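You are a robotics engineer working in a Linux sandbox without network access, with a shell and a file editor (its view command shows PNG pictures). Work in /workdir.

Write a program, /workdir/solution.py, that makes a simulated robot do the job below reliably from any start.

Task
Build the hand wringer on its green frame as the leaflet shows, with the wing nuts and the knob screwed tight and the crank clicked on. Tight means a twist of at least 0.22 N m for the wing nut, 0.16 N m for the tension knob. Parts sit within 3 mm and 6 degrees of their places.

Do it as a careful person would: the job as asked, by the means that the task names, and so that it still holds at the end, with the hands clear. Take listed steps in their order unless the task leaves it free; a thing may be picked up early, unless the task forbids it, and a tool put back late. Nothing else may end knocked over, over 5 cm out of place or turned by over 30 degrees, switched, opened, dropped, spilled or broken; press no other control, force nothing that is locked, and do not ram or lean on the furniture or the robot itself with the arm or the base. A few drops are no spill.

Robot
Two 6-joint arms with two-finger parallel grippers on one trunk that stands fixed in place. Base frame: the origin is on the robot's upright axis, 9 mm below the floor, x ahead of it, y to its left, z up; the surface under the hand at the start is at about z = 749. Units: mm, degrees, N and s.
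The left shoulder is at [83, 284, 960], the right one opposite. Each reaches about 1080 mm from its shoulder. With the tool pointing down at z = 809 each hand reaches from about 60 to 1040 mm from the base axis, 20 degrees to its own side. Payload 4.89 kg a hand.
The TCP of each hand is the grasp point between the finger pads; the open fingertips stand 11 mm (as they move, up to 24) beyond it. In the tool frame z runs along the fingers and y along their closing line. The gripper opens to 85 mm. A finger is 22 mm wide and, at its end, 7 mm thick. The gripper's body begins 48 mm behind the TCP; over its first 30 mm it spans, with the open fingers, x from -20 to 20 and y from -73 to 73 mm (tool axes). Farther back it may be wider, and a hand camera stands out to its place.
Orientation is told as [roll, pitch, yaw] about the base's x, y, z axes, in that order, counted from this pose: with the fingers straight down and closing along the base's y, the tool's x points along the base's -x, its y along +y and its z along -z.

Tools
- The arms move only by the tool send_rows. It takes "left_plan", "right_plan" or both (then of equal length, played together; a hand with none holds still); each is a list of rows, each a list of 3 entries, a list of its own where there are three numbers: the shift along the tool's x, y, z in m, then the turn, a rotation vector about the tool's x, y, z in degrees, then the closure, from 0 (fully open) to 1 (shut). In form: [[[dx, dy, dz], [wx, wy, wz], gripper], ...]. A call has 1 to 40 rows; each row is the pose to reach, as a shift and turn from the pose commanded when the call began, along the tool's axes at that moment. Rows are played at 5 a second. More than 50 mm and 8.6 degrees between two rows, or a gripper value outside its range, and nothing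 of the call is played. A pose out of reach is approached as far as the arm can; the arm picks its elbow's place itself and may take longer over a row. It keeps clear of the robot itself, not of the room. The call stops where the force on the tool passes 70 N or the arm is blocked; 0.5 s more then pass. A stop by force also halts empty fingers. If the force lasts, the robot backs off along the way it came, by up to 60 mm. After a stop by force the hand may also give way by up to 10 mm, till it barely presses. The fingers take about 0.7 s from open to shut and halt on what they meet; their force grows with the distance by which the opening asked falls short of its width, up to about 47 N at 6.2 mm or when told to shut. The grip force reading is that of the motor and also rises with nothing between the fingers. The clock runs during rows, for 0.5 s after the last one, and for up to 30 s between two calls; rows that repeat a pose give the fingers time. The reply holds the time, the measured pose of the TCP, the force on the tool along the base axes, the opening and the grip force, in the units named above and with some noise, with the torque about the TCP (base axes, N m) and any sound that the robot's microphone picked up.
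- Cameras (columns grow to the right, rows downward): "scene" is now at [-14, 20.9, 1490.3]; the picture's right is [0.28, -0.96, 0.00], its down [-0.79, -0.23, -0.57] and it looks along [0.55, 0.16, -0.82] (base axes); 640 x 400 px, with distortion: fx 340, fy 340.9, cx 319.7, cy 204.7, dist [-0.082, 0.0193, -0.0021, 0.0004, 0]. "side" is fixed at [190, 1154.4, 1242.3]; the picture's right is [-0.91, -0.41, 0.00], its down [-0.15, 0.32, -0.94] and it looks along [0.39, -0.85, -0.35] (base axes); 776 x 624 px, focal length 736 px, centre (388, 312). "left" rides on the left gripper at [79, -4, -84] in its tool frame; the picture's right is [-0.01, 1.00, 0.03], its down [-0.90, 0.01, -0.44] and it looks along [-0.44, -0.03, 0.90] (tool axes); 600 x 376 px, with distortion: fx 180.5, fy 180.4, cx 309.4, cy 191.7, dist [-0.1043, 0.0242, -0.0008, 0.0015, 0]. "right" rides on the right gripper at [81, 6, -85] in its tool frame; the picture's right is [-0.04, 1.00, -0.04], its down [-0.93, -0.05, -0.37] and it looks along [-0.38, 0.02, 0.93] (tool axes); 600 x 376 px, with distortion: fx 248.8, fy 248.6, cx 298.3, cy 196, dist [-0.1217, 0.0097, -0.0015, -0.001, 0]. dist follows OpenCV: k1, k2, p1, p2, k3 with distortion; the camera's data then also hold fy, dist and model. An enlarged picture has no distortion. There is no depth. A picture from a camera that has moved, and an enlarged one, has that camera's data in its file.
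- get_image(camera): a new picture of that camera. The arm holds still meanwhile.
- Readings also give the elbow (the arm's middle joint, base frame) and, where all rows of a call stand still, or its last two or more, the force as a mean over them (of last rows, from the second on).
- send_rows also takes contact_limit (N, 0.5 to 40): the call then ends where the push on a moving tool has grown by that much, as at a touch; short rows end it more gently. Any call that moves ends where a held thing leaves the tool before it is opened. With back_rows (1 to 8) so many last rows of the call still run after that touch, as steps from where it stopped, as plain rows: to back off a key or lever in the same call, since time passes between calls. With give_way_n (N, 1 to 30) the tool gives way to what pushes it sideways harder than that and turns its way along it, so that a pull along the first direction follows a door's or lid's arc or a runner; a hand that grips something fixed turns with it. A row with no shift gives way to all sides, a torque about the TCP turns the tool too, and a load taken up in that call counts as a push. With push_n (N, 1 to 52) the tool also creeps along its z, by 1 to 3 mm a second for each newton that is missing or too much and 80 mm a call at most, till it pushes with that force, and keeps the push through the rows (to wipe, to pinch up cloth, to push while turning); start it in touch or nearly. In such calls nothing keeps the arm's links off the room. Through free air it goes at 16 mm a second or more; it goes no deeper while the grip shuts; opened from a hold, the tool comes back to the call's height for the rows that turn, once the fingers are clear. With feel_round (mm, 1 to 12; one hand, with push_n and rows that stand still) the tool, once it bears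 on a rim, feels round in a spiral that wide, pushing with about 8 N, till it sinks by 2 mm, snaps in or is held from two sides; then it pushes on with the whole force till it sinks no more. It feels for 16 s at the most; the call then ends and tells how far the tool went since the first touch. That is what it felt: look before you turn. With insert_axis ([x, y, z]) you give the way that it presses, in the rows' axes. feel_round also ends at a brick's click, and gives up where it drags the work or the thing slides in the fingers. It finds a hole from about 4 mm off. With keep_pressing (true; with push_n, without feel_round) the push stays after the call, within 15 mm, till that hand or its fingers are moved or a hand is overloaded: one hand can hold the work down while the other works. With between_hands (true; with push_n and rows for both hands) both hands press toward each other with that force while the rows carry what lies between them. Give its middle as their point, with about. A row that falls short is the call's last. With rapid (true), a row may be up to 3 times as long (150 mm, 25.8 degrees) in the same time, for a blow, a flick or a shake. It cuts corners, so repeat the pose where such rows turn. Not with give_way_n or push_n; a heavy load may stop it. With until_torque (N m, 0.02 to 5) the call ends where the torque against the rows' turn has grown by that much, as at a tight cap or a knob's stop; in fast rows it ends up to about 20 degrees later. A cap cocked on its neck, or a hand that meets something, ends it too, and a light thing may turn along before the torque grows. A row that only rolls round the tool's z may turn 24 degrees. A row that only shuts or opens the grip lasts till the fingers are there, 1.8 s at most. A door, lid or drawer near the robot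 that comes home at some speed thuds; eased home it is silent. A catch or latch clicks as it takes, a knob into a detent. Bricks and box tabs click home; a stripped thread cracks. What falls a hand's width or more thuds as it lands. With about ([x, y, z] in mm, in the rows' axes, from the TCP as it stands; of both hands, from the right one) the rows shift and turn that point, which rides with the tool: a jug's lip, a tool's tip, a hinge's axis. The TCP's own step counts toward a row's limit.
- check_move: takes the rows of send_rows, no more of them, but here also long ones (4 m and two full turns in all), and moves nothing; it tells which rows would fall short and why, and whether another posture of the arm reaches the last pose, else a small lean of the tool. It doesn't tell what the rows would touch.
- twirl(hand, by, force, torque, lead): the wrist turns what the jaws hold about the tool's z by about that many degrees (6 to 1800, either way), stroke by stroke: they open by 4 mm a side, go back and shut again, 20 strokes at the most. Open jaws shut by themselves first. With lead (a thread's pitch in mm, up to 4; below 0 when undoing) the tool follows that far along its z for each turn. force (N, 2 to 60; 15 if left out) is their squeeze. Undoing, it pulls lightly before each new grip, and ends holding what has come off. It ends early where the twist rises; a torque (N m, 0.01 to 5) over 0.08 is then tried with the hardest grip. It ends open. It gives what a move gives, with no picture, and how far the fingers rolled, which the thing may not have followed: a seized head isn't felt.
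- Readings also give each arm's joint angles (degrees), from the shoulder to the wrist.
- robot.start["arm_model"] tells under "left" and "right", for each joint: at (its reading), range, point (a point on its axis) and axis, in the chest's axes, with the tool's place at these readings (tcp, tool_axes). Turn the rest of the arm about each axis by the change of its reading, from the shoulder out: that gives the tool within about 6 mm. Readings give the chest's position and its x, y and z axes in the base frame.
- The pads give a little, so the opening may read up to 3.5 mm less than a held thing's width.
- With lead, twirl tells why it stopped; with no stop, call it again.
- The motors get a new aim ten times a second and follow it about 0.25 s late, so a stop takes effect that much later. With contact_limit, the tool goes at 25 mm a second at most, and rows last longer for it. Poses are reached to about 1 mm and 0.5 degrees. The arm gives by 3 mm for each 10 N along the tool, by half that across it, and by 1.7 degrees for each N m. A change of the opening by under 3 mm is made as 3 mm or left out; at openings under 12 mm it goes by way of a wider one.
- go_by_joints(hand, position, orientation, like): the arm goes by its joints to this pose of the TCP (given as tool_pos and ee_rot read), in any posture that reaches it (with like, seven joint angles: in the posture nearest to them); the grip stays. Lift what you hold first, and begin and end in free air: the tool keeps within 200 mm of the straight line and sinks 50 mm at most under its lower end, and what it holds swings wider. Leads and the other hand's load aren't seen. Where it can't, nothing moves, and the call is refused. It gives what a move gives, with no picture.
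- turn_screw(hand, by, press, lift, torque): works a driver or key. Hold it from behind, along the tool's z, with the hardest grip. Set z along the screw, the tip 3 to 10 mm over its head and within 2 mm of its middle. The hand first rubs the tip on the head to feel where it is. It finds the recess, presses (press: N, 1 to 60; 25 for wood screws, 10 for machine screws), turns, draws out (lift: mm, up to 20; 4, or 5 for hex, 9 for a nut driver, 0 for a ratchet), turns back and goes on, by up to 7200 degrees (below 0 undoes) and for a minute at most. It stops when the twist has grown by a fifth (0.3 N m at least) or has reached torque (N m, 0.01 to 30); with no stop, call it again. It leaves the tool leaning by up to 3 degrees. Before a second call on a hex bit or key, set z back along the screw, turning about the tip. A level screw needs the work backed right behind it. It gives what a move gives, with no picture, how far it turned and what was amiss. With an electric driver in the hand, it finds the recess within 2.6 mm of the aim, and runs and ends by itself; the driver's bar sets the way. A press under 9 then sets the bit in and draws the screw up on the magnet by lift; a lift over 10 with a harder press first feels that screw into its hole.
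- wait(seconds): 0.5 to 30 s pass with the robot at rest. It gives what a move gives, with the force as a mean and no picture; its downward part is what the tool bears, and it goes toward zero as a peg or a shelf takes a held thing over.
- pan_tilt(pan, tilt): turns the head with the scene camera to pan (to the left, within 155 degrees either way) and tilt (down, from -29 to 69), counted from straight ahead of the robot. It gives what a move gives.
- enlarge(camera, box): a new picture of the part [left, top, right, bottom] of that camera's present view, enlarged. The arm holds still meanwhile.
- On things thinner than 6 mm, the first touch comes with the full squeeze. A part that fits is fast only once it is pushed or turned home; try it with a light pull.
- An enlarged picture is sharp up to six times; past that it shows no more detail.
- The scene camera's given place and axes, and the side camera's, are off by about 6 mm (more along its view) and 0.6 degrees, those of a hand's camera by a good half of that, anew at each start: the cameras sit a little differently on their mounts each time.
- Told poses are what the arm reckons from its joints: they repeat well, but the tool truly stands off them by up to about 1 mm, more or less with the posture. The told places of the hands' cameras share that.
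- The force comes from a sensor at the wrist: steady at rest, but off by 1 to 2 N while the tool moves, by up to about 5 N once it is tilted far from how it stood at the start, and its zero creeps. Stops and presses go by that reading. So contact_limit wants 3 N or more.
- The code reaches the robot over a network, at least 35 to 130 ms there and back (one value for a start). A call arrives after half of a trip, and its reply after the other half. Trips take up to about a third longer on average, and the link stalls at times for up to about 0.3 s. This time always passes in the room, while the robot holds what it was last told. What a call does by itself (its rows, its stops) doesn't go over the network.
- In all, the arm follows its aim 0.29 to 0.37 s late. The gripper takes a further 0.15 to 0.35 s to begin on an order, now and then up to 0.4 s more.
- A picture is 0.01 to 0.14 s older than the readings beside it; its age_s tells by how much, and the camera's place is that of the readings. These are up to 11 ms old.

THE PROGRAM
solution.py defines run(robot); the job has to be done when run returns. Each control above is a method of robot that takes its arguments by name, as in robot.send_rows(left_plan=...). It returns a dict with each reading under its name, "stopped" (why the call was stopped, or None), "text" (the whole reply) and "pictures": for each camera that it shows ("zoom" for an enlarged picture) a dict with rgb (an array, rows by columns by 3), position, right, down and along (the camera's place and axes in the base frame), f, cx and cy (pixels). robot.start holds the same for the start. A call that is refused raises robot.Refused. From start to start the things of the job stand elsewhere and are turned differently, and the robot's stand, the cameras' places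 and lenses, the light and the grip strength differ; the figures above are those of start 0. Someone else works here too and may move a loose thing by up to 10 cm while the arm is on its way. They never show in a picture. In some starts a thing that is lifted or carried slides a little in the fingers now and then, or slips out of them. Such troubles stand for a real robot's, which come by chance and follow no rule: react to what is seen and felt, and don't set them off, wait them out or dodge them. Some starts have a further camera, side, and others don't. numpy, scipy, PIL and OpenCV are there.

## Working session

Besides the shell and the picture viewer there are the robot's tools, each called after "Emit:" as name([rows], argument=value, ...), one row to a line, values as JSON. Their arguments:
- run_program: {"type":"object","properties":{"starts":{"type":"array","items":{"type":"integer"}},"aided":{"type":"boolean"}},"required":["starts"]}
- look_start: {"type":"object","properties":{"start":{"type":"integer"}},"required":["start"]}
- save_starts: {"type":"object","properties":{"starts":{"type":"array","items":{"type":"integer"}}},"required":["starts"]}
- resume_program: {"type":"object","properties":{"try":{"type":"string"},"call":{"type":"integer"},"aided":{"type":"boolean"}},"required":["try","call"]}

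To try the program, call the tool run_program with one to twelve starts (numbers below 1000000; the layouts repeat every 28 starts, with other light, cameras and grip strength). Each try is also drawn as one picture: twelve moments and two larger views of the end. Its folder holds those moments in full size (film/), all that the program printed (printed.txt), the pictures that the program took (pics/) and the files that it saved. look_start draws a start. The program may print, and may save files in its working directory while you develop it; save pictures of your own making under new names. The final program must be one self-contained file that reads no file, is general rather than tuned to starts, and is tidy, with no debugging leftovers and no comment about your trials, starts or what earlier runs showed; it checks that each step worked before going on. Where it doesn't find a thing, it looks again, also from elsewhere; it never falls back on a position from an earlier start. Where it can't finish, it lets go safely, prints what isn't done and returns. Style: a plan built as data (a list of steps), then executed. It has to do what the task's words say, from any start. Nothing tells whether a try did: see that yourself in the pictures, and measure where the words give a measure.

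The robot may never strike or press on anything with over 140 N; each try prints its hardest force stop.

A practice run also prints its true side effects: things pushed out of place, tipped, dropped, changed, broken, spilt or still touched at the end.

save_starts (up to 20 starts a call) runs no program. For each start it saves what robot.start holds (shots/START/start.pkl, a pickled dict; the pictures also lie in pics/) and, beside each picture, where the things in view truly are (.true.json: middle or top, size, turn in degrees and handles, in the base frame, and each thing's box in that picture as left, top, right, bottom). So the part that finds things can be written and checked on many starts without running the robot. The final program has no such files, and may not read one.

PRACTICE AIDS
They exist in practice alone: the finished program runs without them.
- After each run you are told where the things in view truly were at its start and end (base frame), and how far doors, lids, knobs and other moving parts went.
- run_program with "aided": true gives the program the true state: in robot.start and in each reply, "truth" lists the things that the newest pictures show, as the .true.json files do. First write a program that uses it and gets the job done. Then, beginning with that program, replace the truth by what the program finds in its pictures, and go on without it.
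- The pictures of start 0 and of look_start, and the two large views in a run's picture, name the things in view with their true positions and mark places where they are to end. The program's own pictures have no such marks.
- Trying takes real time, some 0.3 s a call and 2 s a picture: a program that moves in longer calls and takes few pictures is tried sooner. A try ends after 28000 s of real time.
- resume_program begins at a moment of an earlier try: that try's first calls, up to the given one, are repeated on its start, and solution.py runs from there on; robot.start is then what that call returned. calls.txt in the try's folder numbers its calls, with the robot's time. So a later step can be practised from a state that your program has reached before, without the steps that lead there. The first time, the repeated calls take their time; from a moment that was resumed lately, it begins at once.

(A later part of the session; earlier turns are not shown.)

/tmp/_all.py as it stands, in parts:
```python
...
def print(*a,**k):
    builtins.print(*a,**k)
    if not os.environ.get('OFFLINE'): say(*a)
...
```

Emit:
run_program(starts=[305,306,307,308,309,310,311,312,313,314])

```text
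start 305: the program ran to its end; ended at 1519 s after 614 calls; force stops 0; side effects: none; picture: runs/052_start305/film.png
truly, at the start (base frame, mm): drip pan middle [648.0, 217.0, 751.0], turned -90.0 degrees; pale bearing block middle [638.0, 413.0, 751.0], turned -124.0 degrees; dark bearing block middle [836.0, -21.0, 757.0], turned 74.0 degrees; coil spring middle [808.0, 257.0, 754.0], turned 5.0 degrees; feed board middle [795.0, -109.0, 746.0], turned 6.0 degrees; pale bearing block middle [857.0, 63.0, 751.0], turned -81.0 degrees; dark bearing block middle [509.0, 415.0, 757.0], turned -53.0 degrees; coil spring middle [596.0, -310.0, 754.0], turned 135.0 degrees; feed board middle [768.0, -288.0, 746.0], turned 144.0 degrees; grey roller middle [742.0, 597.0, 771.0], turned 98.0 degrees; white roller middle [721.0, 674.0, 771.0], turned 98.0 degrees; pressure bar middle [699.0, 512.0, 746.0], turned 11.0 degrees; top bridge middle [515.0, 253.0, 750.0], turned -90.0 degrees; gear guard middle [821.0, 407.0, 794.0], turned -113.0 degrees; wing nut middle [669.0, 81.0, 749.0], turned 52.0 degrees; wing nut middle [665.0, -168.0, 749.0], turned 121.0 degrees
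truly, at the end (base frame, mm): drip pan middle [739.0, 228.0, 759.0], turned 96.0 degrees; pale bearing block middle [727.0, 333.0, 809.0], turned -84.0 degrees; dark bearing block middle [749.0, 124.0, 885.0], turned 96.0 degrees; coil spring middle [749.0, 124.0, 905.0], turned -124.0 degrees; feed board middle [678.0, 221.0, 826.0], turned 96.0 degrees; pale bearing block middle [749.0, 124.0, 809.0], turned -84.0 degrees; dark bearing block middle [727.0, 333.0, 885.0], turned -84.0 degrees; coil spring middle [728.0, 333.0, 905.0], turned -174.0 degrees; feed board middle [798.0, 235.0, 826.0], turned 96.0 degrees; grey roller middle [737.0, 227.0, 822.0], turned 6.0 degrees; white roller middle [738.0, 236.0, 867.0], turned 6.0 degrees; pressure bar middle [739.0, 229.0, 925.0], turned -84.0 degrees; top bridge middle [738.0, 229.0, 948.0], turned -84.0 degrees; gear guard middle [724.0, 361.0, 844.0], turned -84.0 degrees; wing nut middle [775.0, 127.0, 961.0], turned -85.0 degrees; wing nut middle [701.0, 330.0, 961.0], turned 158.0 degrees
Fitting the pale bearing block: the fingers did not close on the pale bearing block.
The wringer is built.

start 306: the program ran to its end; ended at 1477 s after 659 calls; force stops 0; side effects: none; picture: runs/052_start306/film.png
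truly, at the start (base frame, mm): drip pan middle [429.0, 240.0, 744.0], turned -81.0 degrees; pale bearing block middle [351.0, -305.0, 745.0], turned -113.0 degrees; dark bearing block middle [435.0, 4.0, 750.0], turned -128.0 degrees; coil spring middle [420.0, 361.0, 747.0], turned -14.0 degrees; feed board middle [667.0, 17.0, 739.0], turned -74.0 degrees; pale bearing block middle [553.0, 54.0, 745.0], turned -132.0 degrees; dark bearing block middle [646.0, 427.0, 750.0], turned -130.0 degrees; coil spring middle [367.0, 44.0, 747.0], turned 144.0 degrees; feed board middle [603.0, -217.0, 739.0], turned 29.0 degrees; grey roller middle [542.0, 608.0, 764.0], turned 63.0 degrees; white roller middle [569.0, 684.0, 764.0], turned 63.0 degrees; pressure bar middle [499.0, 497.0, 739.0], turned 5.0 degrees; top bridge middle [345.0, 202.0, 743.0], turned -86.0 degrees; gear guard middle [497.0, 370.0, 787.0], turned 163.0 degrees; wing nut middle [485.0, 89.0, 742.0], turned 155.0 degrees; wing nut middle [375.0, -25.0, 742.0], turned 150.0 degrees
truly, at the end (base frame, mm): drip pan middle [573.0, 226.0, 752.0], turned 91.0 degrees; pale bearing block middle [575.0, 122.0, 803.0], turned 91.0 degrees; dark bearing block middle [571.0, 332.0, 878.0], turned -89.0 degrees; coil spring middle [571.0, 332.0, 898.0], turned -13.0 degrees; feed board middle [634.0, 227.0, 819.0], turned -89.0 degrees; pale bearing block middle [570.0, 332.0, 803.0], turned -89.0 degrees; dark bearing block middle [575.0, 122.0, 878.0], turned -89.0 degrees; coil spring middle [576.0, 122.0, 898.0], turned 177.0 degrees; feed board middle [513.0, 225.0, 819.0], turned 91.0 degrees; grey roller middle [572.0, 225.0, 815.0], turned 1.0 degrees; white roller middle [573.0, 235.0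, 861.0], turned 1.0 degrees; pressure bar middle [574.0, 227.0, 918.0], turned -89.0 degrees; top bridge middle [573.0, 226.0, 941.0], turned -89.0 degrees; gear guard middle [570.0, 359.0, 837.0], turned -88.0 degrees; wing nut middle [601.0, 122.0, 954.0], turned -94.0 degrees; wing nut middle [544.0, 331.0, 954.0], turned -62.0 degrees
Fitting the drip pan: the fingers did not close on the drip pan.
Fitting the wing nut: the wing nut has to be taken in another way.
The wringer is built.

start 307: the program ran to its end; ended at 1465 s after 675 calls; force stops 0; side effects: none; picture: runs/052_start307/film.png
truly, at the start (base frame, mm): drip pan middle [479.0, 209.0, 748.0], turned -100.0 degrees; pale bearing block middle [666.0, 316.0, 748.0], turned -169.0 degrees; dark bearing block middle [531.0, 79.0, 754.0], turned 180.0 degrees; coil spring middle [365.0, 33.0, 751.0], turned 87.0 degrees; feed board middle [621.0, -133.0, 743.0], turned -18.0 degrees; pale bearing block middle [424.0, -14.0, 748.0], turned 6.0 degrees; dark bearing block middle [684.0, 47.0, 754.0], turned -170.0 degrees; coil spring middle [505.0, 379.0, 751.0], turned -102.0 degrees; feed board middle [552.0, -268.0, 743.0], turned -30.0 degrees; grey roller middle [617.0, 561.0, 768.0], turned 114.0 degrees; white roller middle [576.0, 630.0, 768.0], turned 114.0 degrees; pressure bar middle [575.0, 463.0, 743.0], turned 12.0 degrees; top bridge middle [377.0, 295.0, 747.0], turned -98.0 degrees; gear guard middle [562.0, 381.0, 791.0], turned 178.0 degrees; wing nut middle [364.0, -106.0, 746.0], turned 38.0 degrees; wing nut middle [537.0, 201.0, 746.0], turned 97.0 degrees
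truly, at the end (base frame, mm): drip pan middle [600.0, 193.0, 756.0], turned 89.0 degrees; pale bearing block middle [598.0, 90.0, 806.0], turned 89.0 degrees; dark bearing block middle [598.0, 90.0, 882.0], turned 89.0 degrees; coil spring middle [598.0, 90.0, 902.0], turned 132.0 degrees; feed board middle [660.0, 194.0, 823.0], turned 89.0 degrees; pale bearing block middle [600.0, 300.0, 806.0], turned 89.0 degrees; dark bearing block middle [600.0, 300.0, 882.0], turned 89.0 degrees; coil spring middle [600.0, 299.0, 902.0], turned -117.0 degrees; feed board middle [539.0, 195.0, 823.0], turned 89.0 degrees; grey roller middle [599.0, 192.0, 819.0], turned -1.0 degrees; white roller middle [599.0, 202.0, 864.0], turned -1.0 degrees; pressure bar middle [600.0, 194.0, 922.0], turned 89.0 degrees; top bridge middle [600.0, 194.0, 945.0], turned 89.0 degrees; gear guard middle [601.0, 327.0, 841.0], turned -90.0 degrees; wing nut middle [575.0, 299.0, 958.0], turned 113.0 degrees; wing nut middle [624.0, 89.0, 958.0], turned 83.0 degrees
Fitting the gear guard: the gear guard slipped from the fingers.
The wringer is built.

start 308: the program ran to its end; ended at 1261 s after 540 calls; force stops 0; side effects: none; picture: runs/052_start308/film.png
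truly, at the start (base frame, mm): drip pan middle [509.0, 210.0, 760.0], turned -100.0 degrees; pale bearing block middle [497.0, 344.0, 761.0], turned -136.0 degrees; dark bearing block middle [507.0, 478.0, 766.0], turned 172.0 degrees; coil spring middle [351.0, 46.0, 763.0], turned -152.0 degrees; feed board middle [596.0, -159.0, 755.0], turned -10.0 degrees; pale bearing block middle [546.0, 84.0, 761.0], turned 33.0 degrees; dark bearing block middle [657.0, -34.0, 766.0], turned 129.0 degrees; coil spring middle [432.0, 54.0, 763.0], turned -59.0 degrees; feed board middle [526.0, -272.0, 755.0], turned 21.0 degrees; grey roller middle [727.0, 588.0, 780.0], turned 103.0 degrees; white roller middle [699.0, 664.0, 780.0], turned 103.0 degrees; pressure bar middle [812.0, 331.0, 755.0], turned 156.0 degrees; top bridge middle [398.0, 227.0, 759.0], turned -95.0 degrees; gear guard middle [552.0, 415.0, 803.0], turned -83.0 degrees; wing nut middle [448.0, -109.0, 758.0], turned -13.0 degrees; wing nut middle [327.0, -303.0, 758.0], turned 42.0 degrees
truly, at the end (base frame, mm): drip pan middle [622.0, 218.0, 768.0], turned -96.0 degrees; pale bearing block middle [632.0, 323.0, 819.0], turned -97.0 degrees; dark bearing block middle [632.0, 323.0, 894.0], turned 83.0 degrees; coil spring middle [608.0, 114.0, 914.0], turned -129.0 degrees; feed board middle [681.0, 211.0, 835.0], turned -97.0 degrees; pale bearing block middle [608.0, 115.0, 819.0], turned -97.0 degrees; dark bearing block middle [608.0, 115.0, 894.0], turned 84.0 degrees; coil spring middle [632.0, 324.0, 914.0], turned -51.0 degrees; feed board middle [561.0, 226.0, 835.0], turned 83.0 degrees; grey roller middle [621.0, 217.0, 831.0], turned -7.0 degrees; white roller middle [622.0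, 226.0, 876.0], turned -7.0 degrees; pressure bar middle [622.0, 220.0, 934.0], turned 84.0 degrees; top bridge middle [621.0, 219.0, 957.0], turned -96.0 degrees; gear guard middle [636.0, 350.0, 853.0], turned -96.0 degrees; wing nut middle [635.0, 111.0, 970.0], turned 159.0 degrees; wing nut middle [607.0, 326.0, 970.0], turned 169.0 degrees
The wringer is built.

start 309: the program ran to its end; ended at 1337 s after 574 calls; force stops 0; side effects: none; picture: runs/052_start309/film.png
truly, at the start (base frame, mm): drip pan middle [634.0, 144.0, 743.0], turned -75.0 degrees; pale bearing block middle [495.0, 325.0, 743.0], turned 81.0 degrees; dark bearing block middle [671.0, -84.0, 749.0], turned 41.0 degrees; coil spring middle [869.0, 154.0, 746.0], turned -150.0 degrees; feed board middle [821.0, -130.0, 738.0], turned 66.0 degrees; pale bearing block middle [676.0, -415.0, 743.0], turned -54.0 degrees; dark bearing block middle [571.0, -89.0, 749.0], turned -167.0 degrees; coil spring middle [637.0, -520.0, 746.0], turned 110.0 degrees; feed board middle [714.0, 288.0, 738.0], turned -176.0 degrees; grey roller middle [652.0, 429.0, 763.0], turned 125.0 degrees; white roller middle [598.0, 489.0, 763.0], turned 125.0 degrees; pressure bar middle [786.0, -313.0, 738.0], turned -176.0 degrees; top bridge middle [558.0, 80.0, 742.0], turned -80.0 degrees; gear guard middle [497.0, 259.0, 786.0], turned -31.0 degrees; wing nut middle [786.0, -446.0, 741.0], turned -117.0 degrees; wing nut middle [528.0, -237.0, 741.0], turned 77.0 degrees
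truly, at the end (base frame, mm): drip pan middle [749.0, 58.0, 751.0], turned -83.0 degrees; pale bearing block middle [759.0, -45.0, 801.0], turned -83.0 degrees; dark bearing block middle [759.0, -45.0, 877.0], turned -83.0 degrees; coil spring middle [735.0, 164.0, 897.0], turned -113.0 degrees; feed board middle [808.0, 66.0, 818.0], turned -83.0 degrees; pale bearing block middle [735.0, 164.0, 801.0], turned -83.0 degrees; dark bearing block middle [735.0, 164.0, 877.0], turned -83.0 degrees; coil spring middle [760.0, -45.0, 897.0], turned 133.0 degrees; feed board middle [687.0, 51.0, 818.0], turned 97.0 degrees; grey roller middle [749.0, 57.0, 814.0], turned 7.0 degrees; white roller middle [748.0, 67.0, 859.0], turned 7.0 degrees; pressure bar middle [748.0, 59.0, 917.0], turned -84.0 degrees; top bridge middle [748.0, 59.0, 940.0], turned -84.0 degrees; gear guard middle [733.0, 191.0, 836.0], turned -84.0 degrees; wing nut middle [786.0, -43.0, 953.0], turned -167.0 degrees; wing nut middle [710.0, 160.0, 953.0], turned 162.0 degrees
Fitting the white roller: the white roller has to be taken in another way.
The wringer is built.

start 310: the program ran to its end; ended at 1253 s after 550 calls; force stops 0; side effects: none; picture: runs/052_start310/film.png
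truly, at the start (base frame, mm): drip pan middle [656.0, 209.0, 753.0], turned -123.0 degrees; pale bearing block middle [620.0, 356.0, 753.0], turned -69.0 degrees; dark bearing block middle [402.0, 174.0, 759.0], turned -119.0 degrees; coil spring middle [301.0, -265.0, 756.0], turned 150.0 degrees; feed board middle [519.0, -131.0, 748.0], turned 12.0 degrees; pale bearing block middle [327.0, 7.0, 753.0], turned -143.0 degrees; dark bearing block middle [538.0, 68.0, 759.0], turned 130.0 degrees; coil spring middle [293.0, -83.0, 756.0], turned 124.0 degrees; feed board middle [489.0, -239.0, 748.0], turned 179.0 degrees; grey roller middle [611.0, 592.0, 773.0], turned 91.0 degrees; white roller middle [600.0, 672.0, 773.0], turned 91.0 degrees; pressure bar middle [582.0, 446.0, 748.0], turned -14.0 degrees; top bridge middle [311.0, 188.0, 752.0], turned -89.0 degrees; gear guard middle [486.0, 397.0, 796.0], turned -104.0 degrees; wing nut middle [422.0, -322.0, 751.0], turned 65.0 degrees; wing nut middle [440.0, 274.0, 751.0], turned -41.0 degrees
truly, at the end (base frame, mm): drip pan middle [540.0, 217.0, 761.0], turned -92.0 degrees; pale bearing block middle [544.0, 322.0, 811.0], turned -92.0 degrees; dark bearing block middle [543.0, 322.0, 886.0], turned -92.0 degrees; coil spring middle [536.0, 112.0, 906.0], turned 147.0 degrees; feed board middle [479.0, 219.0, 828.0], turned 88.0 degrees; pale bearing block middle [535.0, 112.0, 811.0], turned -92.0 degrees; dark bearing block middle [535.0, 112.0, 886.0], turned 88.0 degrees; coil spring middle [544.0, 322.0, 906.0], turned -178.0 degrees; feed board middle [600.0, 214.0, 828.0], turned -92.0 degrees; grey roller middle [539.0, 215.0, 823.0], turned -2.0 degrees; white roller middle [540.0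, 224.0, 869.0], turned -2.0 degrees; pressure bar middle [540.0, 217.0, 926.0], turned -92.0 degrees; top bridge middle [540.0, 217.0, 950.0], turned -92.0 degrees; gear guard middle [545.0, 350.0, 846.0], turned -92.0 degrees; wing nut middle [562.0, 110.0, 963.0], turned 163.0 degrees; wing nut middle [518.0, 322.0, 963.0], turned -67.0 degrees
The wringer is built.

start 311: the program ran to its end; ended at 1351 s after 622 calls; force stops 0; side effects: none; picture: runs/052_start311/film.png
truly, at the start (base frame, mm): drip pan middle [489.0, 112.0, 748.0], turned 98.0 degrees; pale bearing block middle [647.0, 363.0, 749.0], turned -135.0 degrees; dark bearing block middle [618.0, -84.0, 754.0], turned -20.0 degrees; coil spring middle [370.0, -363.0, 751.0], turned 17.0 degrees; feed board middle [582.0, -194.0, 743.0], turned -9.0 degrees; pale bearing block middle [336.0, -43.0, 749.0], turned -142.0 degrees; dark bearing block middle [355.0, -146.0, 754.0], turned -43.0 degrees; coil spring middle [395.0, -231.0, 751.0], turned 116.0 degrees; feed board middle [520.0, -265.0, 743.0], turned -11.0 degrees; grey roller middle [679.0, 472.0, 768.0], turned 75.0 degrees; white roller middle [682.0, 555.0, 768.0], turned 74.0 degrees; pressure bar middle [674.0, 198.0, 743.0], turned 95.0 degrees; top bridge middle [373.0, 162.0, 747.0], turned -98.0 degrees; gear guard middle [484.0, 396.0, 791.0], turned -139.0 degrees; wing nut middle [485.0, 536.0, 746.0], turned 6.0 degrees; wing nut middle [433.0, 8.0, 746.0], turned 97.0 degrees
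truly, at the end (base frame, mm): drip pan middle [582.0, 162.0, 756.0], turned 86.0 degrees; pale bearing block middle [574.0, 58.0, 807.0], turned -94.0 degrees; dark bearing block middle [574.0, 58.0, 882.0], turned -94.0 degrees; coil spring middle [575.0, 58.0, 902.0], turned 14.0 degrees; feed board middle [642.0, 158.0, 823.0], turned 86.0 degrees; pale bearing block middle [589.0, 267.0, 807.0], turned -94.0 degrees; dark bearing block middle [589.0, 267.0, 882.0], turned 86.0 degrees; coil spring middle [589.0, 267.0, 902.0], turned 152.0 degrees; feed board middle [521.0, 166.0, 823.0], turned 86.0 degrees; grey roller middle [582.0, 160.0, 819.0], turned -4.0 degrees; white roller middle [583.0, 170.0, 865.0], turned -4.0 degrees; pressure bar middle [583.0, 162.0, 922.0], turned -94.0 degrees; top bridge middle [581.0, 161.0, 945.0], turned -94.0 degrees; gear guard middle [591.0, 294.0, 841.0], turned -94.0 degrees; wing nut middle [563.0, 268.0, 958.0], turned -66.0 degrees; wing nut middle [601.0, 55.0, 958.0], turned 84.0 degrees
Fitting the coil spring: the fingers did not close on the coil spring.
Fitting the gear guard: the gear guard has to be taken in another way.
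The wringer is built.

start 312: the program ran to its end; ended at 1459 s after 641 calls; force stops 0; side effects: none; picture: runs/052_start312/film.png
truly, at the start (base frame, mm): drip pan middle [448.0, 164.0, 758.0], turned -106.0 degrees; pale bearing block middle [355.0, 509.0, 758.0], turned -123.0 degrees; dark bearing block middle [376.0, -91.0, 764.0], turned 20.0 degrees; coil spring middle [340.0, 2.0, 761.0], turned 130.0 degrees; feed board middle [517.0, -215.0, 753.0], turned 165.0 degrees; pale bearing block middle [683.0, 93.0, 758.0], turned 149.0 degrees; dark bearing block middle [744.0, 283.0, 764.0], turned 68.0 degrees; coil spring middle [648.0, -42.0, 761.0], turned -151.0 degrees; feed board middle [479.0, -347.0, 753.0], turned 164.0 degrees; grey roller middle [608.0, 635.0, 777.0], turned -94.0 degrees; white roller middle [613.0, 554.0, 777.0], turned -94.0 degrees; pressure bar middle [591.0, 431.0, 753.0], turned 15.0 degrees; top bridge middle [342.0, 156.0, 757.0], turned -91.0 degrees; gear guard middle [433.0, 316.0, 801.0], turned -23.0 degrees; wing nut middle [487.0, -2.0, 756.0], turned -151.0 degrees; wing nut middle [493.0, 59.0, 756.0], turned -31.0 degrees
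truly, at the end (base frame, mm): drip pan middle [581.0, 169.0, 766.0], turned 89.0 degrees; pale bearing block middle [583.0, 275.0, 816.0], turned -91.0 degrees; dark bearing block middle [579.0, 65.0, 891.0], turned 89.0 degrees; coil spring middle [584.0, 275.0, 911.0], turned 159.0 degrees; feed board middle [642.0, 168.0, 833.0], turned 89.0 degrees; pale bearing block middle [579.0, 65.0, 816.0], turned -91.0 degrees; dark bearing block middle [584.0, 275.0, 891.0], turned 89.0 degrees; coil spring middle [579.0, 66.0, 911.0], turned 179.0 degrees; feed board middle [522.0, 171.0, 833.0], turned -91.0 degrees; grey roller middle [580.0, 168.0, 828.0], turned -1.0 degrees; white roller middle [581.0, 178.0, 874.0], turned -1.0 degrees; pressure bar middle [581.0, 170.0, 931.0], turned -91.0 degrees; top bridge middle [581.0, 170.0, 955.0], turned -91.0 degrees; gear guard middle [583.0, 303.0, 851.0], turned -91.0 degrees; wing nut middle [605.0, 64.0, 968.0], turned 85.0 degrees; wing nut middle [557.0, 275.0, 968.0], turned 114.0 degrees
Fitting the tension knob: the tension knob slipped from the fingers.
The wringer is built.

start 313: the program ran to its end; ended at 1300 s after 565 calls; force stops 0; side effects: none; picture: runs/052_start313/film.png
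truly, at the start (base frame, mm): drip pan middle [466.0, 215.0, 757.0], turned 92.0 degrees; pale bearing block middle [315.0, -352.0, 757.0], turned -33.0 degrees; dark bearing block middle [381.0, -20.0, 763.0], turned -30.0 degrees; coil spring middle [384.0, -139.0, 760.0], turned 46.0 degrees; feed board middle [565.0, -168.0, 752.0], turned 6.0 degrees; pale bearing block middle [669.0, 55.0, 757.0], turned -14.0 degrees; dark bearing block middle [556.0, 347.0, 763.0], turned -16.0 degrees; coil spring middle [449.0, 70.0, 760.0], turned -21.0 degrees; feed board middle [719.0, 362.0, 752.0], turned 146.0 degrees; grey roller middle [456.0, 583.0, 777.0], turned -91.0 degrees; white roller middle [472.0, 504.0, 777.0], turned -91.0 degrees; pressure bar middle [497.0, -313.0, 752.0], turned 172.0 degrees; top bridge middle [356.0, 155.0, 756.0], turned -94.0 degrees; gear guard middle [361.0, 357.0, 800.0], turned 159.0 degrees; wing nut middle [413.0, -107.0, 755.0], turned -170.0 degrees; wing nut middle [309.0, -79.0, 755.0], turned 6.0 degrees
truly, at the end (base frame, mm): drip pan middle [574.0, 137.0, 765.0], turned -94.0 degrees; pale bearing block middle [581.0, 242.0, 815.0], turned 86.0 degrees; dark bearing block middle [564.0, 32.0, 891.0], turned -94.0 degrees; coil spring middle [566.0, 33.0, 911.0], turned 12.0 degrees; feed board middle [633.0, 132.0, 832.0], turned 86.0 degrees; pale bearing block middle [564.0, 32.0, 815.0], turned 86.0 degrees; dark bearing block middle [581.0, 242.0, 891.0], turned 86.0 degrees; coil spring middle [582.0, 242.0, 911.0], turned 4.0 degrees; feed board middle [512.0, 141.0, 832.0], turned 86.0 degrees; grey roller middle [574.0, 135.0, 828.0], turned -4.0 degrees; white roller middle [574.0, 145.0, 873.0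], turned -4.0 degrees; pressure bar middle [574.0, 136.0, 931.0], turned -94.0 degrees; top bridge middle [572.0, 137.0, 954.0], turned -94.0 degrees; gear guard middle [583.0, 270.0, 850.0], turned -95.0 degrees; wing nut middle [555.0, 243.0, 967.0], turned -68.0 degrees; wing nut middle [591.0, 30.0, 967.0], turned 61.0 degrees
The wringer is built.

start 314: the program ran to its end; ended at 1263 s after 577 calls; force stops 0; side effects: none; picture: runs/052_start314/film.png
truly, at the start (base frame, mm): drip pan middle [477.0, 152.0, 756.0], turned 106.0 degrees; pale bearing block middle [366.0, 74.0, 756.0], turned 138.0 degrees; dark bearing block middle [633.0, 23.0, 762.0], turned 115.0 degrees; coil spring middle [315.0, 549.0, 759.0], turned 44.0 degrees; feed board middle [483.0, -82.0, 751.0], turned 4.0 degrees; pale bearing block middle [449.0, 340.0, 756.0], turned 7.0 degrees; dark bearing block middle [413.0, 29.0, 762.0], turned 153.0 degrees; coil spring middle [663.0, -26.0, 759.0], turned 43.0 degrees; feed board middle [531.0, 448.0, 751.0], turned -17.0 degrees; grey roller middle [518.0, 581.0, 775.0], turned 111.0 degrees; white roller middle [480.0, 652.0, 775.0], turned 111.0 degrees; pressure bar middle [621.0, -225.0, 751.0], turned 59.0 degrees; top bridge middle [329.0, 250.0, 755.0], turned -93.0 degrees; gear guard middle [346.0, 417.0, 799.0], turned -141.0 degrees; wing nut middle [444.0, -233.0, 754.0], turned -19.0 degrees; wing nut middle [325.0, -31.0, 754.0], turned 39.0 degrees
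truly, at the end (base frame, mm): drip pan middle [553.0, 225.0, 764.0], turned 96.0 degrees; pale bearing block middle [541.0, 330.0, 814.0], turned 96.0 degrees; dark bearing block middle [562.0, 121.0, 889.0], turned 96.0 degrees; coil spring middle [542.0, 330.0, 909.0], turned 5.0 degrees; feed board middle [613.0, 231.0, 831.0], turned -84.0 degrees; pale bearing block middle [562.0, 121.0, 814.0], turned 96.0 degrees; dark bearing block middle [541.0, 330.0, 889.0], turned -84.0 degrees; coil spring middle [562.0, 121.0, 909.0], turned 18.0 degrees; feed board middle [493.0, 219.0, 831.0], turned -84.0 degrees; grey roller middle [553.0, 224.0, 826.0], turned 6.0 degrees; white roller middle [552.0, 233.0, 872.0], turned 6.0 degrees; pressure bar middle [553.0, 225.0, 929.0], turned 96.0 degrees; top bridge middle [552.0, 225.0, 953.0], turned 95.0 degrees; gear guard middle [539.0, 358.0, 849.0], turned -84.0 degrees; wing nut middle [588.0, 123.0, 966.0], turned 92.0 degrees; wing nut middle [516.0, 327.0, 966.0], turned 120.0 degrees
Fitting the coil spring: the coil spring does not show in its place.
The wringer is built.
```

```bash
cd /workdir/dev && python3 ends.py 052 && cat ends.py && ls ../runs/052_start305 ../runs/052_start305/film | head -40 && tail -5 ../runs/052_start305/calls.txt | cut -c1-300
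```

```text
# montage of the ends: python3 ends.py NNN -> /tmp/ends.png (last film frame cropped + last hand picture)
import sys,glob
from PIL import Image,ImageDraw
runs=sorted(glob.glob(f'/workdir/runs/{sys.argv[1]}_start*'))
out=Image.new('RGB',(1600,330*((len(runs)+2)//3)))
for k,r in enumerate(runs):
    im=Image.open(sorted(glob.glob(r+'/film/*'))[-1]).convert('RGB')
    import numpy as np
    a=np.array(im).astype(int); m=(a[...,1]-a[...,0]>18)&(a[...,1]-a[...,2]>8)&(a[...,1]<95)
    import cv2
    d=cv2.boxFilter(m.astype('f4'),-1,(80,60)); red=((a[...,0]-a[...,1]>60)&(a[...,1]<50)).astype('f4'); d*= cv2.boxFilter(red,-1,(130,80))>0.003
    d[:,:120]=0; d[:,520:]=0
    y,x=np.unravel_index(d.argmax(),d.shape)
    c=im.crop((x-105,y-75,x+105,y+55)).resize((533,330),Image.LANCZOS); ImageDraw.Draw(c).text((4,4),r.split('start')[-1],fill='yellow')
    out.paste(c,(533*(k%3),330*(k//3)))
out.save('/tmp/ends.png')
../runs/052_start305:
calls.txt
film
film.png
pics
printed.txt
solution.py

../runs/052_start305/film:
00_0s.png
01_40s.png
02_83s.png
03_163s.png
04_243s.png
05_338s.png
06_520s.png
07_719s.png
08_944s.png
09_1111s.png
10_1301s.png
11_1519s.png
610 1505.4 s enlarge
611 1508.9 s send_rows
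612 1510.5 s send_rows
613 1511.9 s send_rows
614 1519.0 s send_rows
```

View /tmp/ends.png

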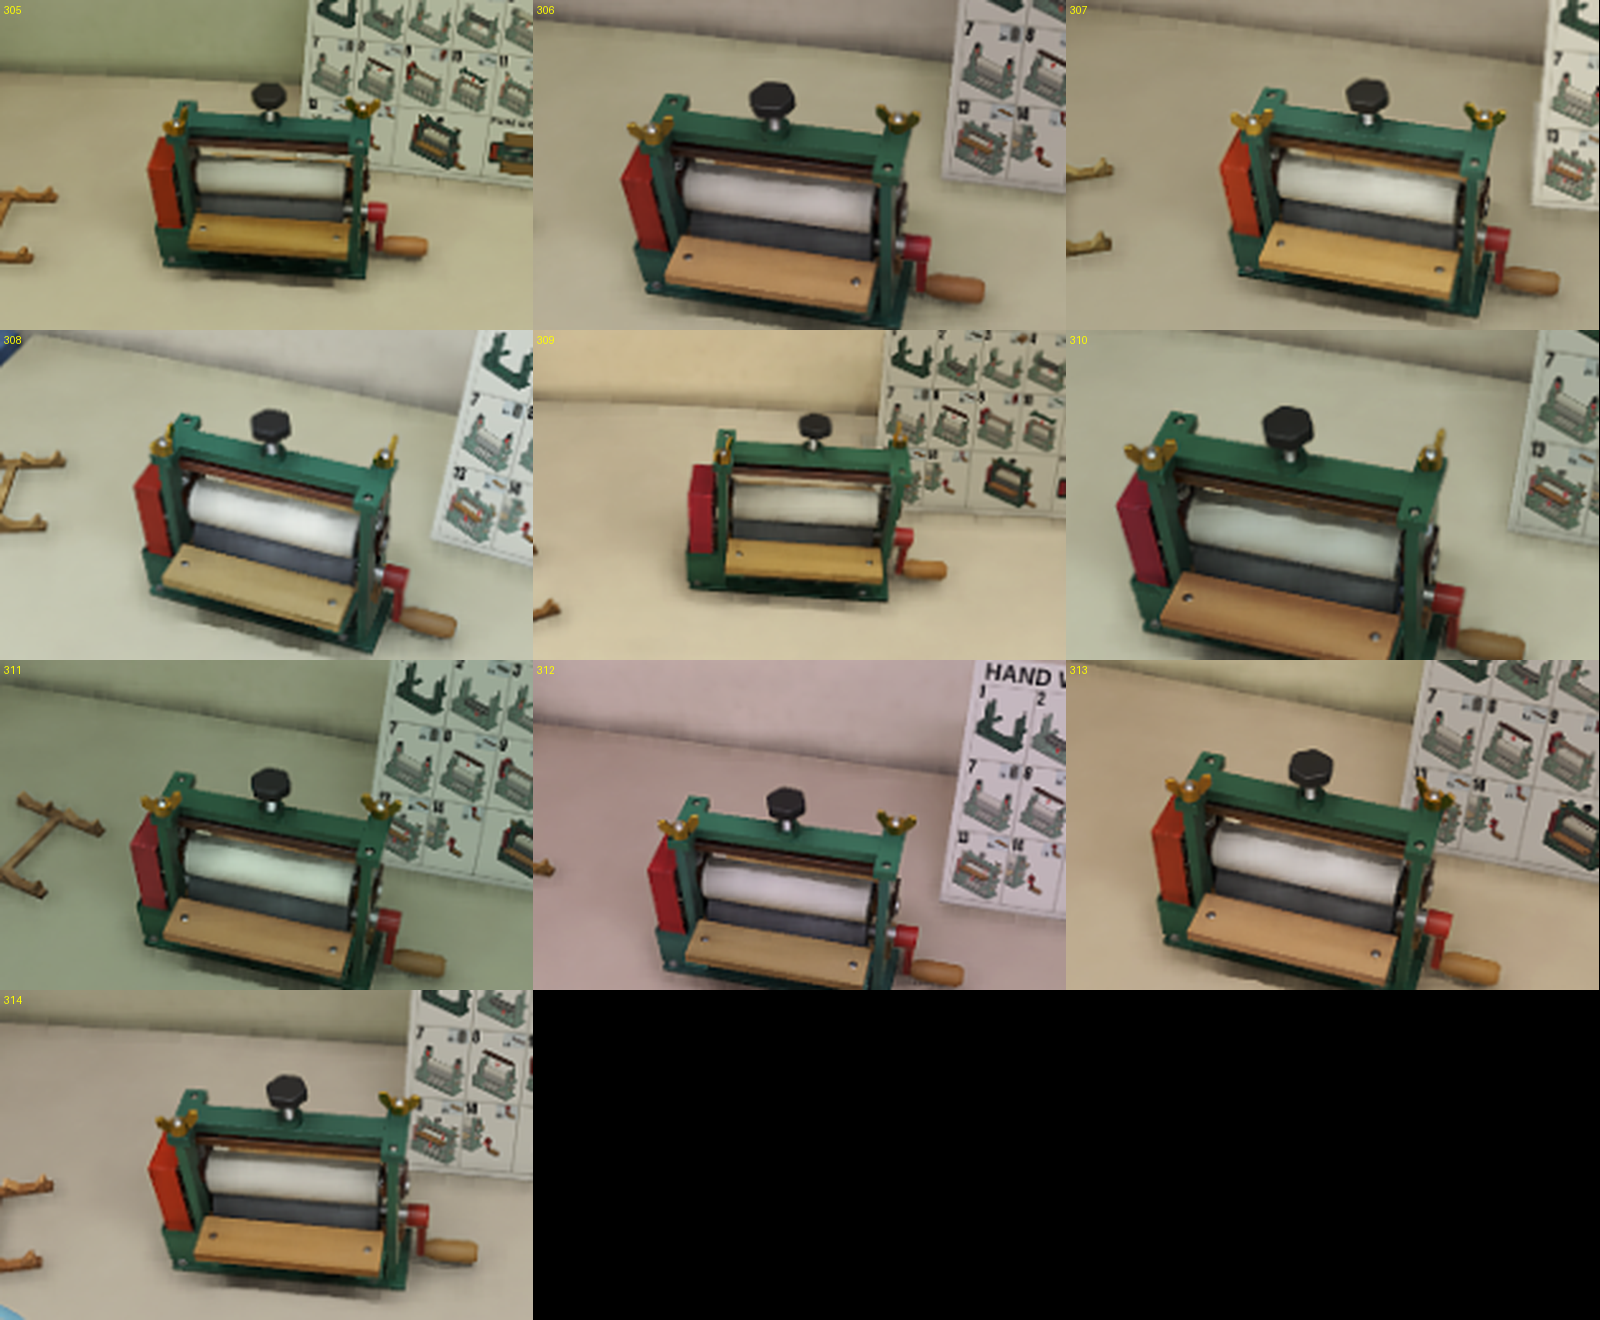

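```bash
cd /workdir/dev && cat > /tmp/ends052.py <<'EOF'
import numpy as np
D={
305:(751,"739 228 759 96|727 333 809 -84|749 124 885 96|749 124 905 0|678 221 826 96|749 124 809 -84|727 333 885 -84|728 333 905 0|798 235 826 96|737 227 822 6|738 236 867 6|739 229 925 -84|738 229 948 -84|724 361 844 -84|775 127 961 0|701 330 961 0"),
306:(744,"573 226 752 91|575 122 803 91|571 332 878 -89|571 332 898 0|634 227 819 -89|570 332 803 -89|575 122 878 -89|576 122 898 0|513 225 819 91|572 225 815 1|573 235 861 1|574 227 918 -89|573 226 941 -89|570 359 837 -88|601 122 954 0|544 331 954 0"),
307:(748,"600 193 756 89|598 90 806 89|598 90 882 89|598 90 902 0|660 194 823 89|600 300 806 89|600 300 882 89|600 299 902 0|539 195 823 89|599 192 819 -1|599 202 864 -1|600 194 922 89|600 194 945 89|601 327 841 -90|575 299 958 0|624 89 958 0"),
308:(760,"622 218 768 -96|632 323 819 -97|632 323 894 83|608 114 914 0|681 211 835 -97|608 115 819 -97|608 115 894 84|632 324 914 0|561 226 835 83|621 217 831 -7|622 226 876 -7|622 220 934 84|621 219 957 -96|636 350 853 -96|635 111 970 0|607 326 970 0"),
309:(743,"749 58 751 -83|759 -45 801 -83|759 -45 877 -83|735 164 897 0|808 66 818 -83|735 164 801 -83|735 164 877 -83|760 -45 897 0|687 51 818 97|749 57 814 7|748 67 859 7|748 59 917 -84|748 59 940 -84|733 191 836 -84|786 -43 953 0|710 160 953 0"),
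310:(753,"540 217 761 -92|544 322 811 -92|543 322 886 -92|536 112 906 0|479 219 828 88|535 112 811 -92|535 112 886 88|544 322 906 0|600 214 828 -92|539 215 823 -2|540 224 869 -2|540 217 926 -92|540 217 950 -92|545 350 846 -92|562 110 963 0|518 322 963 0"),
311:(748,"582 162 756 86|574 58 807 -94|574 58 882 -94|575 58 902 0|642 158 823 86|589 267 807 -94|589 267 882 86|589 267 902 0|521 166 823 86|582 160 819 -4|583 170 865 -4|583 162 922 -94|581 161 945 -94|591 294 841 -94|563 268 958 0|601 55 958 0"),
312:(758,"581 169 766 89|583 275 816 -91|579 65 891 89|584 275 911 0|642 168 833 89|579 65 816 -91|584 275 891 89|579 66 911 0|522 171 833 -91|580 168 828 -1|581 178 874 -1|581 170 931 -91|581 170 955 -91|583 303 851 -91|605 64 968 0|557 275 968 0"),
313:(757,"574 137 765 -94|581 242 815 86|564 32 891 -94|566 33 911 0|633 132 832 86|564 32 815 86|581 242 891 86|582 242 911 0|512 141 832 86|574 135 828 -4|574 145 873 -4|574 136 931 -94|572 137 954 -94|583 270 850 -95|555 243 967 0|591 30 967 0"),
314:(756,"553 225 764 96|541 330 814 96|562 121 889 96|542 330 909 0|613 231 831 -84|562 121 814 96|541 330 889 -84|562 121 909 0|493 219 831 -84|553 224 826 6|552 233 872 6|553 225 929 96|552 225 953 95|539 358 849 -84|588 123 966 0|516 327 966 0"),
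}
names="pan pale dark coil board pale dark coil board grey white bar bridge guard nut nut".split()
R={}
for s,(z0,t) in D.items():
    a=np.array([[float(v) for v in p.split()] for p in t.split('|')])
    p=a[[1,5],:2]; p=p[np.argsort(p[:,1])]; c=p.mean(0); ey=(p[1]-p[0])/np.linalg.norm(p[1]-p[0]); ex=np.array([ey[1],-ey[0]])
    yaw=np.degrees(np.arctan2(ex[1],ex[0]))
    for n,r in zip(names,a):
        q=np.r_[(r[:2]-c)@ex,(r[:2]-c)@ey,r[2]-z0+11, 0 if n in('coil','nut') else (r[3]-yaw+45)%90-45]
        k=n+('+' if (q[0] if n=='board' else q[1])>0 else '-') if names.count(n)>1 else n
        R.setdefault(k,[]).append(q)
for k,v in R.items():
    v=np.array(v); m=np.median(v,0); print(f"{k:8s} n={len(v)} median {m.round(1)} worst off {np.linalg.norm((v-m)[:,:3],axis=1).max():.1f} mm, turn {np.abs(v[:,3]).max():.1f}")
EOF
python3 /tmp/ends052.py; cmp ../solution.py ../runs/052_start305/solution.py && echo same; grep -n -i -E "trial|start [0-9]|earlier|debug|truth|open\(|pickle|TODO|dev" ../solution.py | head -20; grep -n "print(" ../solution.py
```

```text
pan      n=10 median [ 1.  -0.7 19.   0.2] worst off 1.3 mm, turn 0.6
pale+    n=10 median [0.00e+00 1.05e+02 6.90e+01 1.00e-01] worst off 1.1 mm, turn 0.6
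dark-    n=10 median [  -0.  -105.   145.     0.2] worst off 1.0 mm, turn 0.6
coil-    n=10 median [   0.6 -105.   165.     0. ] worst off 1.6 mm, turn 0.0
board-   n=10 median [-60.2  -0.6  86.    0.1] worst off 1.4 mm, turn 0.6
pale-    n=10 median [-0.00e+00 -1.05e+02  6.90e+01  1.00e-01] worst off 1.1 mm, turn 0.6
dark+    n=10 median [0.00e+00 1.05e+02 1.45e+02 1.00e-01] worst off 1.4 mm, turn 0.6
coil+    n=10 median [  0.5 105.  165.    0. ] worst off 1.1 mm, turn 0.0
board+   n=10 median [61.  -0.5 86.   0.1] worst off 1.1 mm, turn 0.6
grey     n=10 median [ 0.4 -2.  82.   0.1] worst off 1.7 mm, turn 0.6
white    n=10 median [8.00e-01 7.40e+00 1.27e+02 1.00e-01] worst off 1.1 mm, turn 0.6
bar      n=10 median [ 1.20e+00 -2.00e-01  1.85e+02  1.00e-01] worst off 1.6 mm, turn 0.6
bridge   n=10 median [  0.5  -0.3 208.    0. ] worst off 1.5 mm, turn 0.7
guard    n=10 median [  0.4 132.6 104.    0.2] worst off 1.0 mm, turn 0.6
nut-     n=10 median [  26.6 -105.6  221.     0. ] worst off 0.9 mm, turn 0.0
nut+     n=10 median [-26.  104.4 221.    0. ] worst off 1.2 mm, turn 0.0
same
441:    tilted about the closing line, and either way round. Earlier points and depths are the better ones."""
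1858:    def is_open(self, spot, thing):
1884:        goals, plans = np.array([spot for spot in spots if self.is_open(spot, thing)] or spots), []
2381:                print("Fitting the %s: %s." % (step.kind.name, trouble))
2392:                    print("Clearing the %s hand: %s." % (arm.name, trouble))
2422:        print("Looking round: %s." % trouble)
2424:    print("Not finished: %s." % ", ".join(step.kind.name for step in steps) if steps else "The wringer is built.")
```

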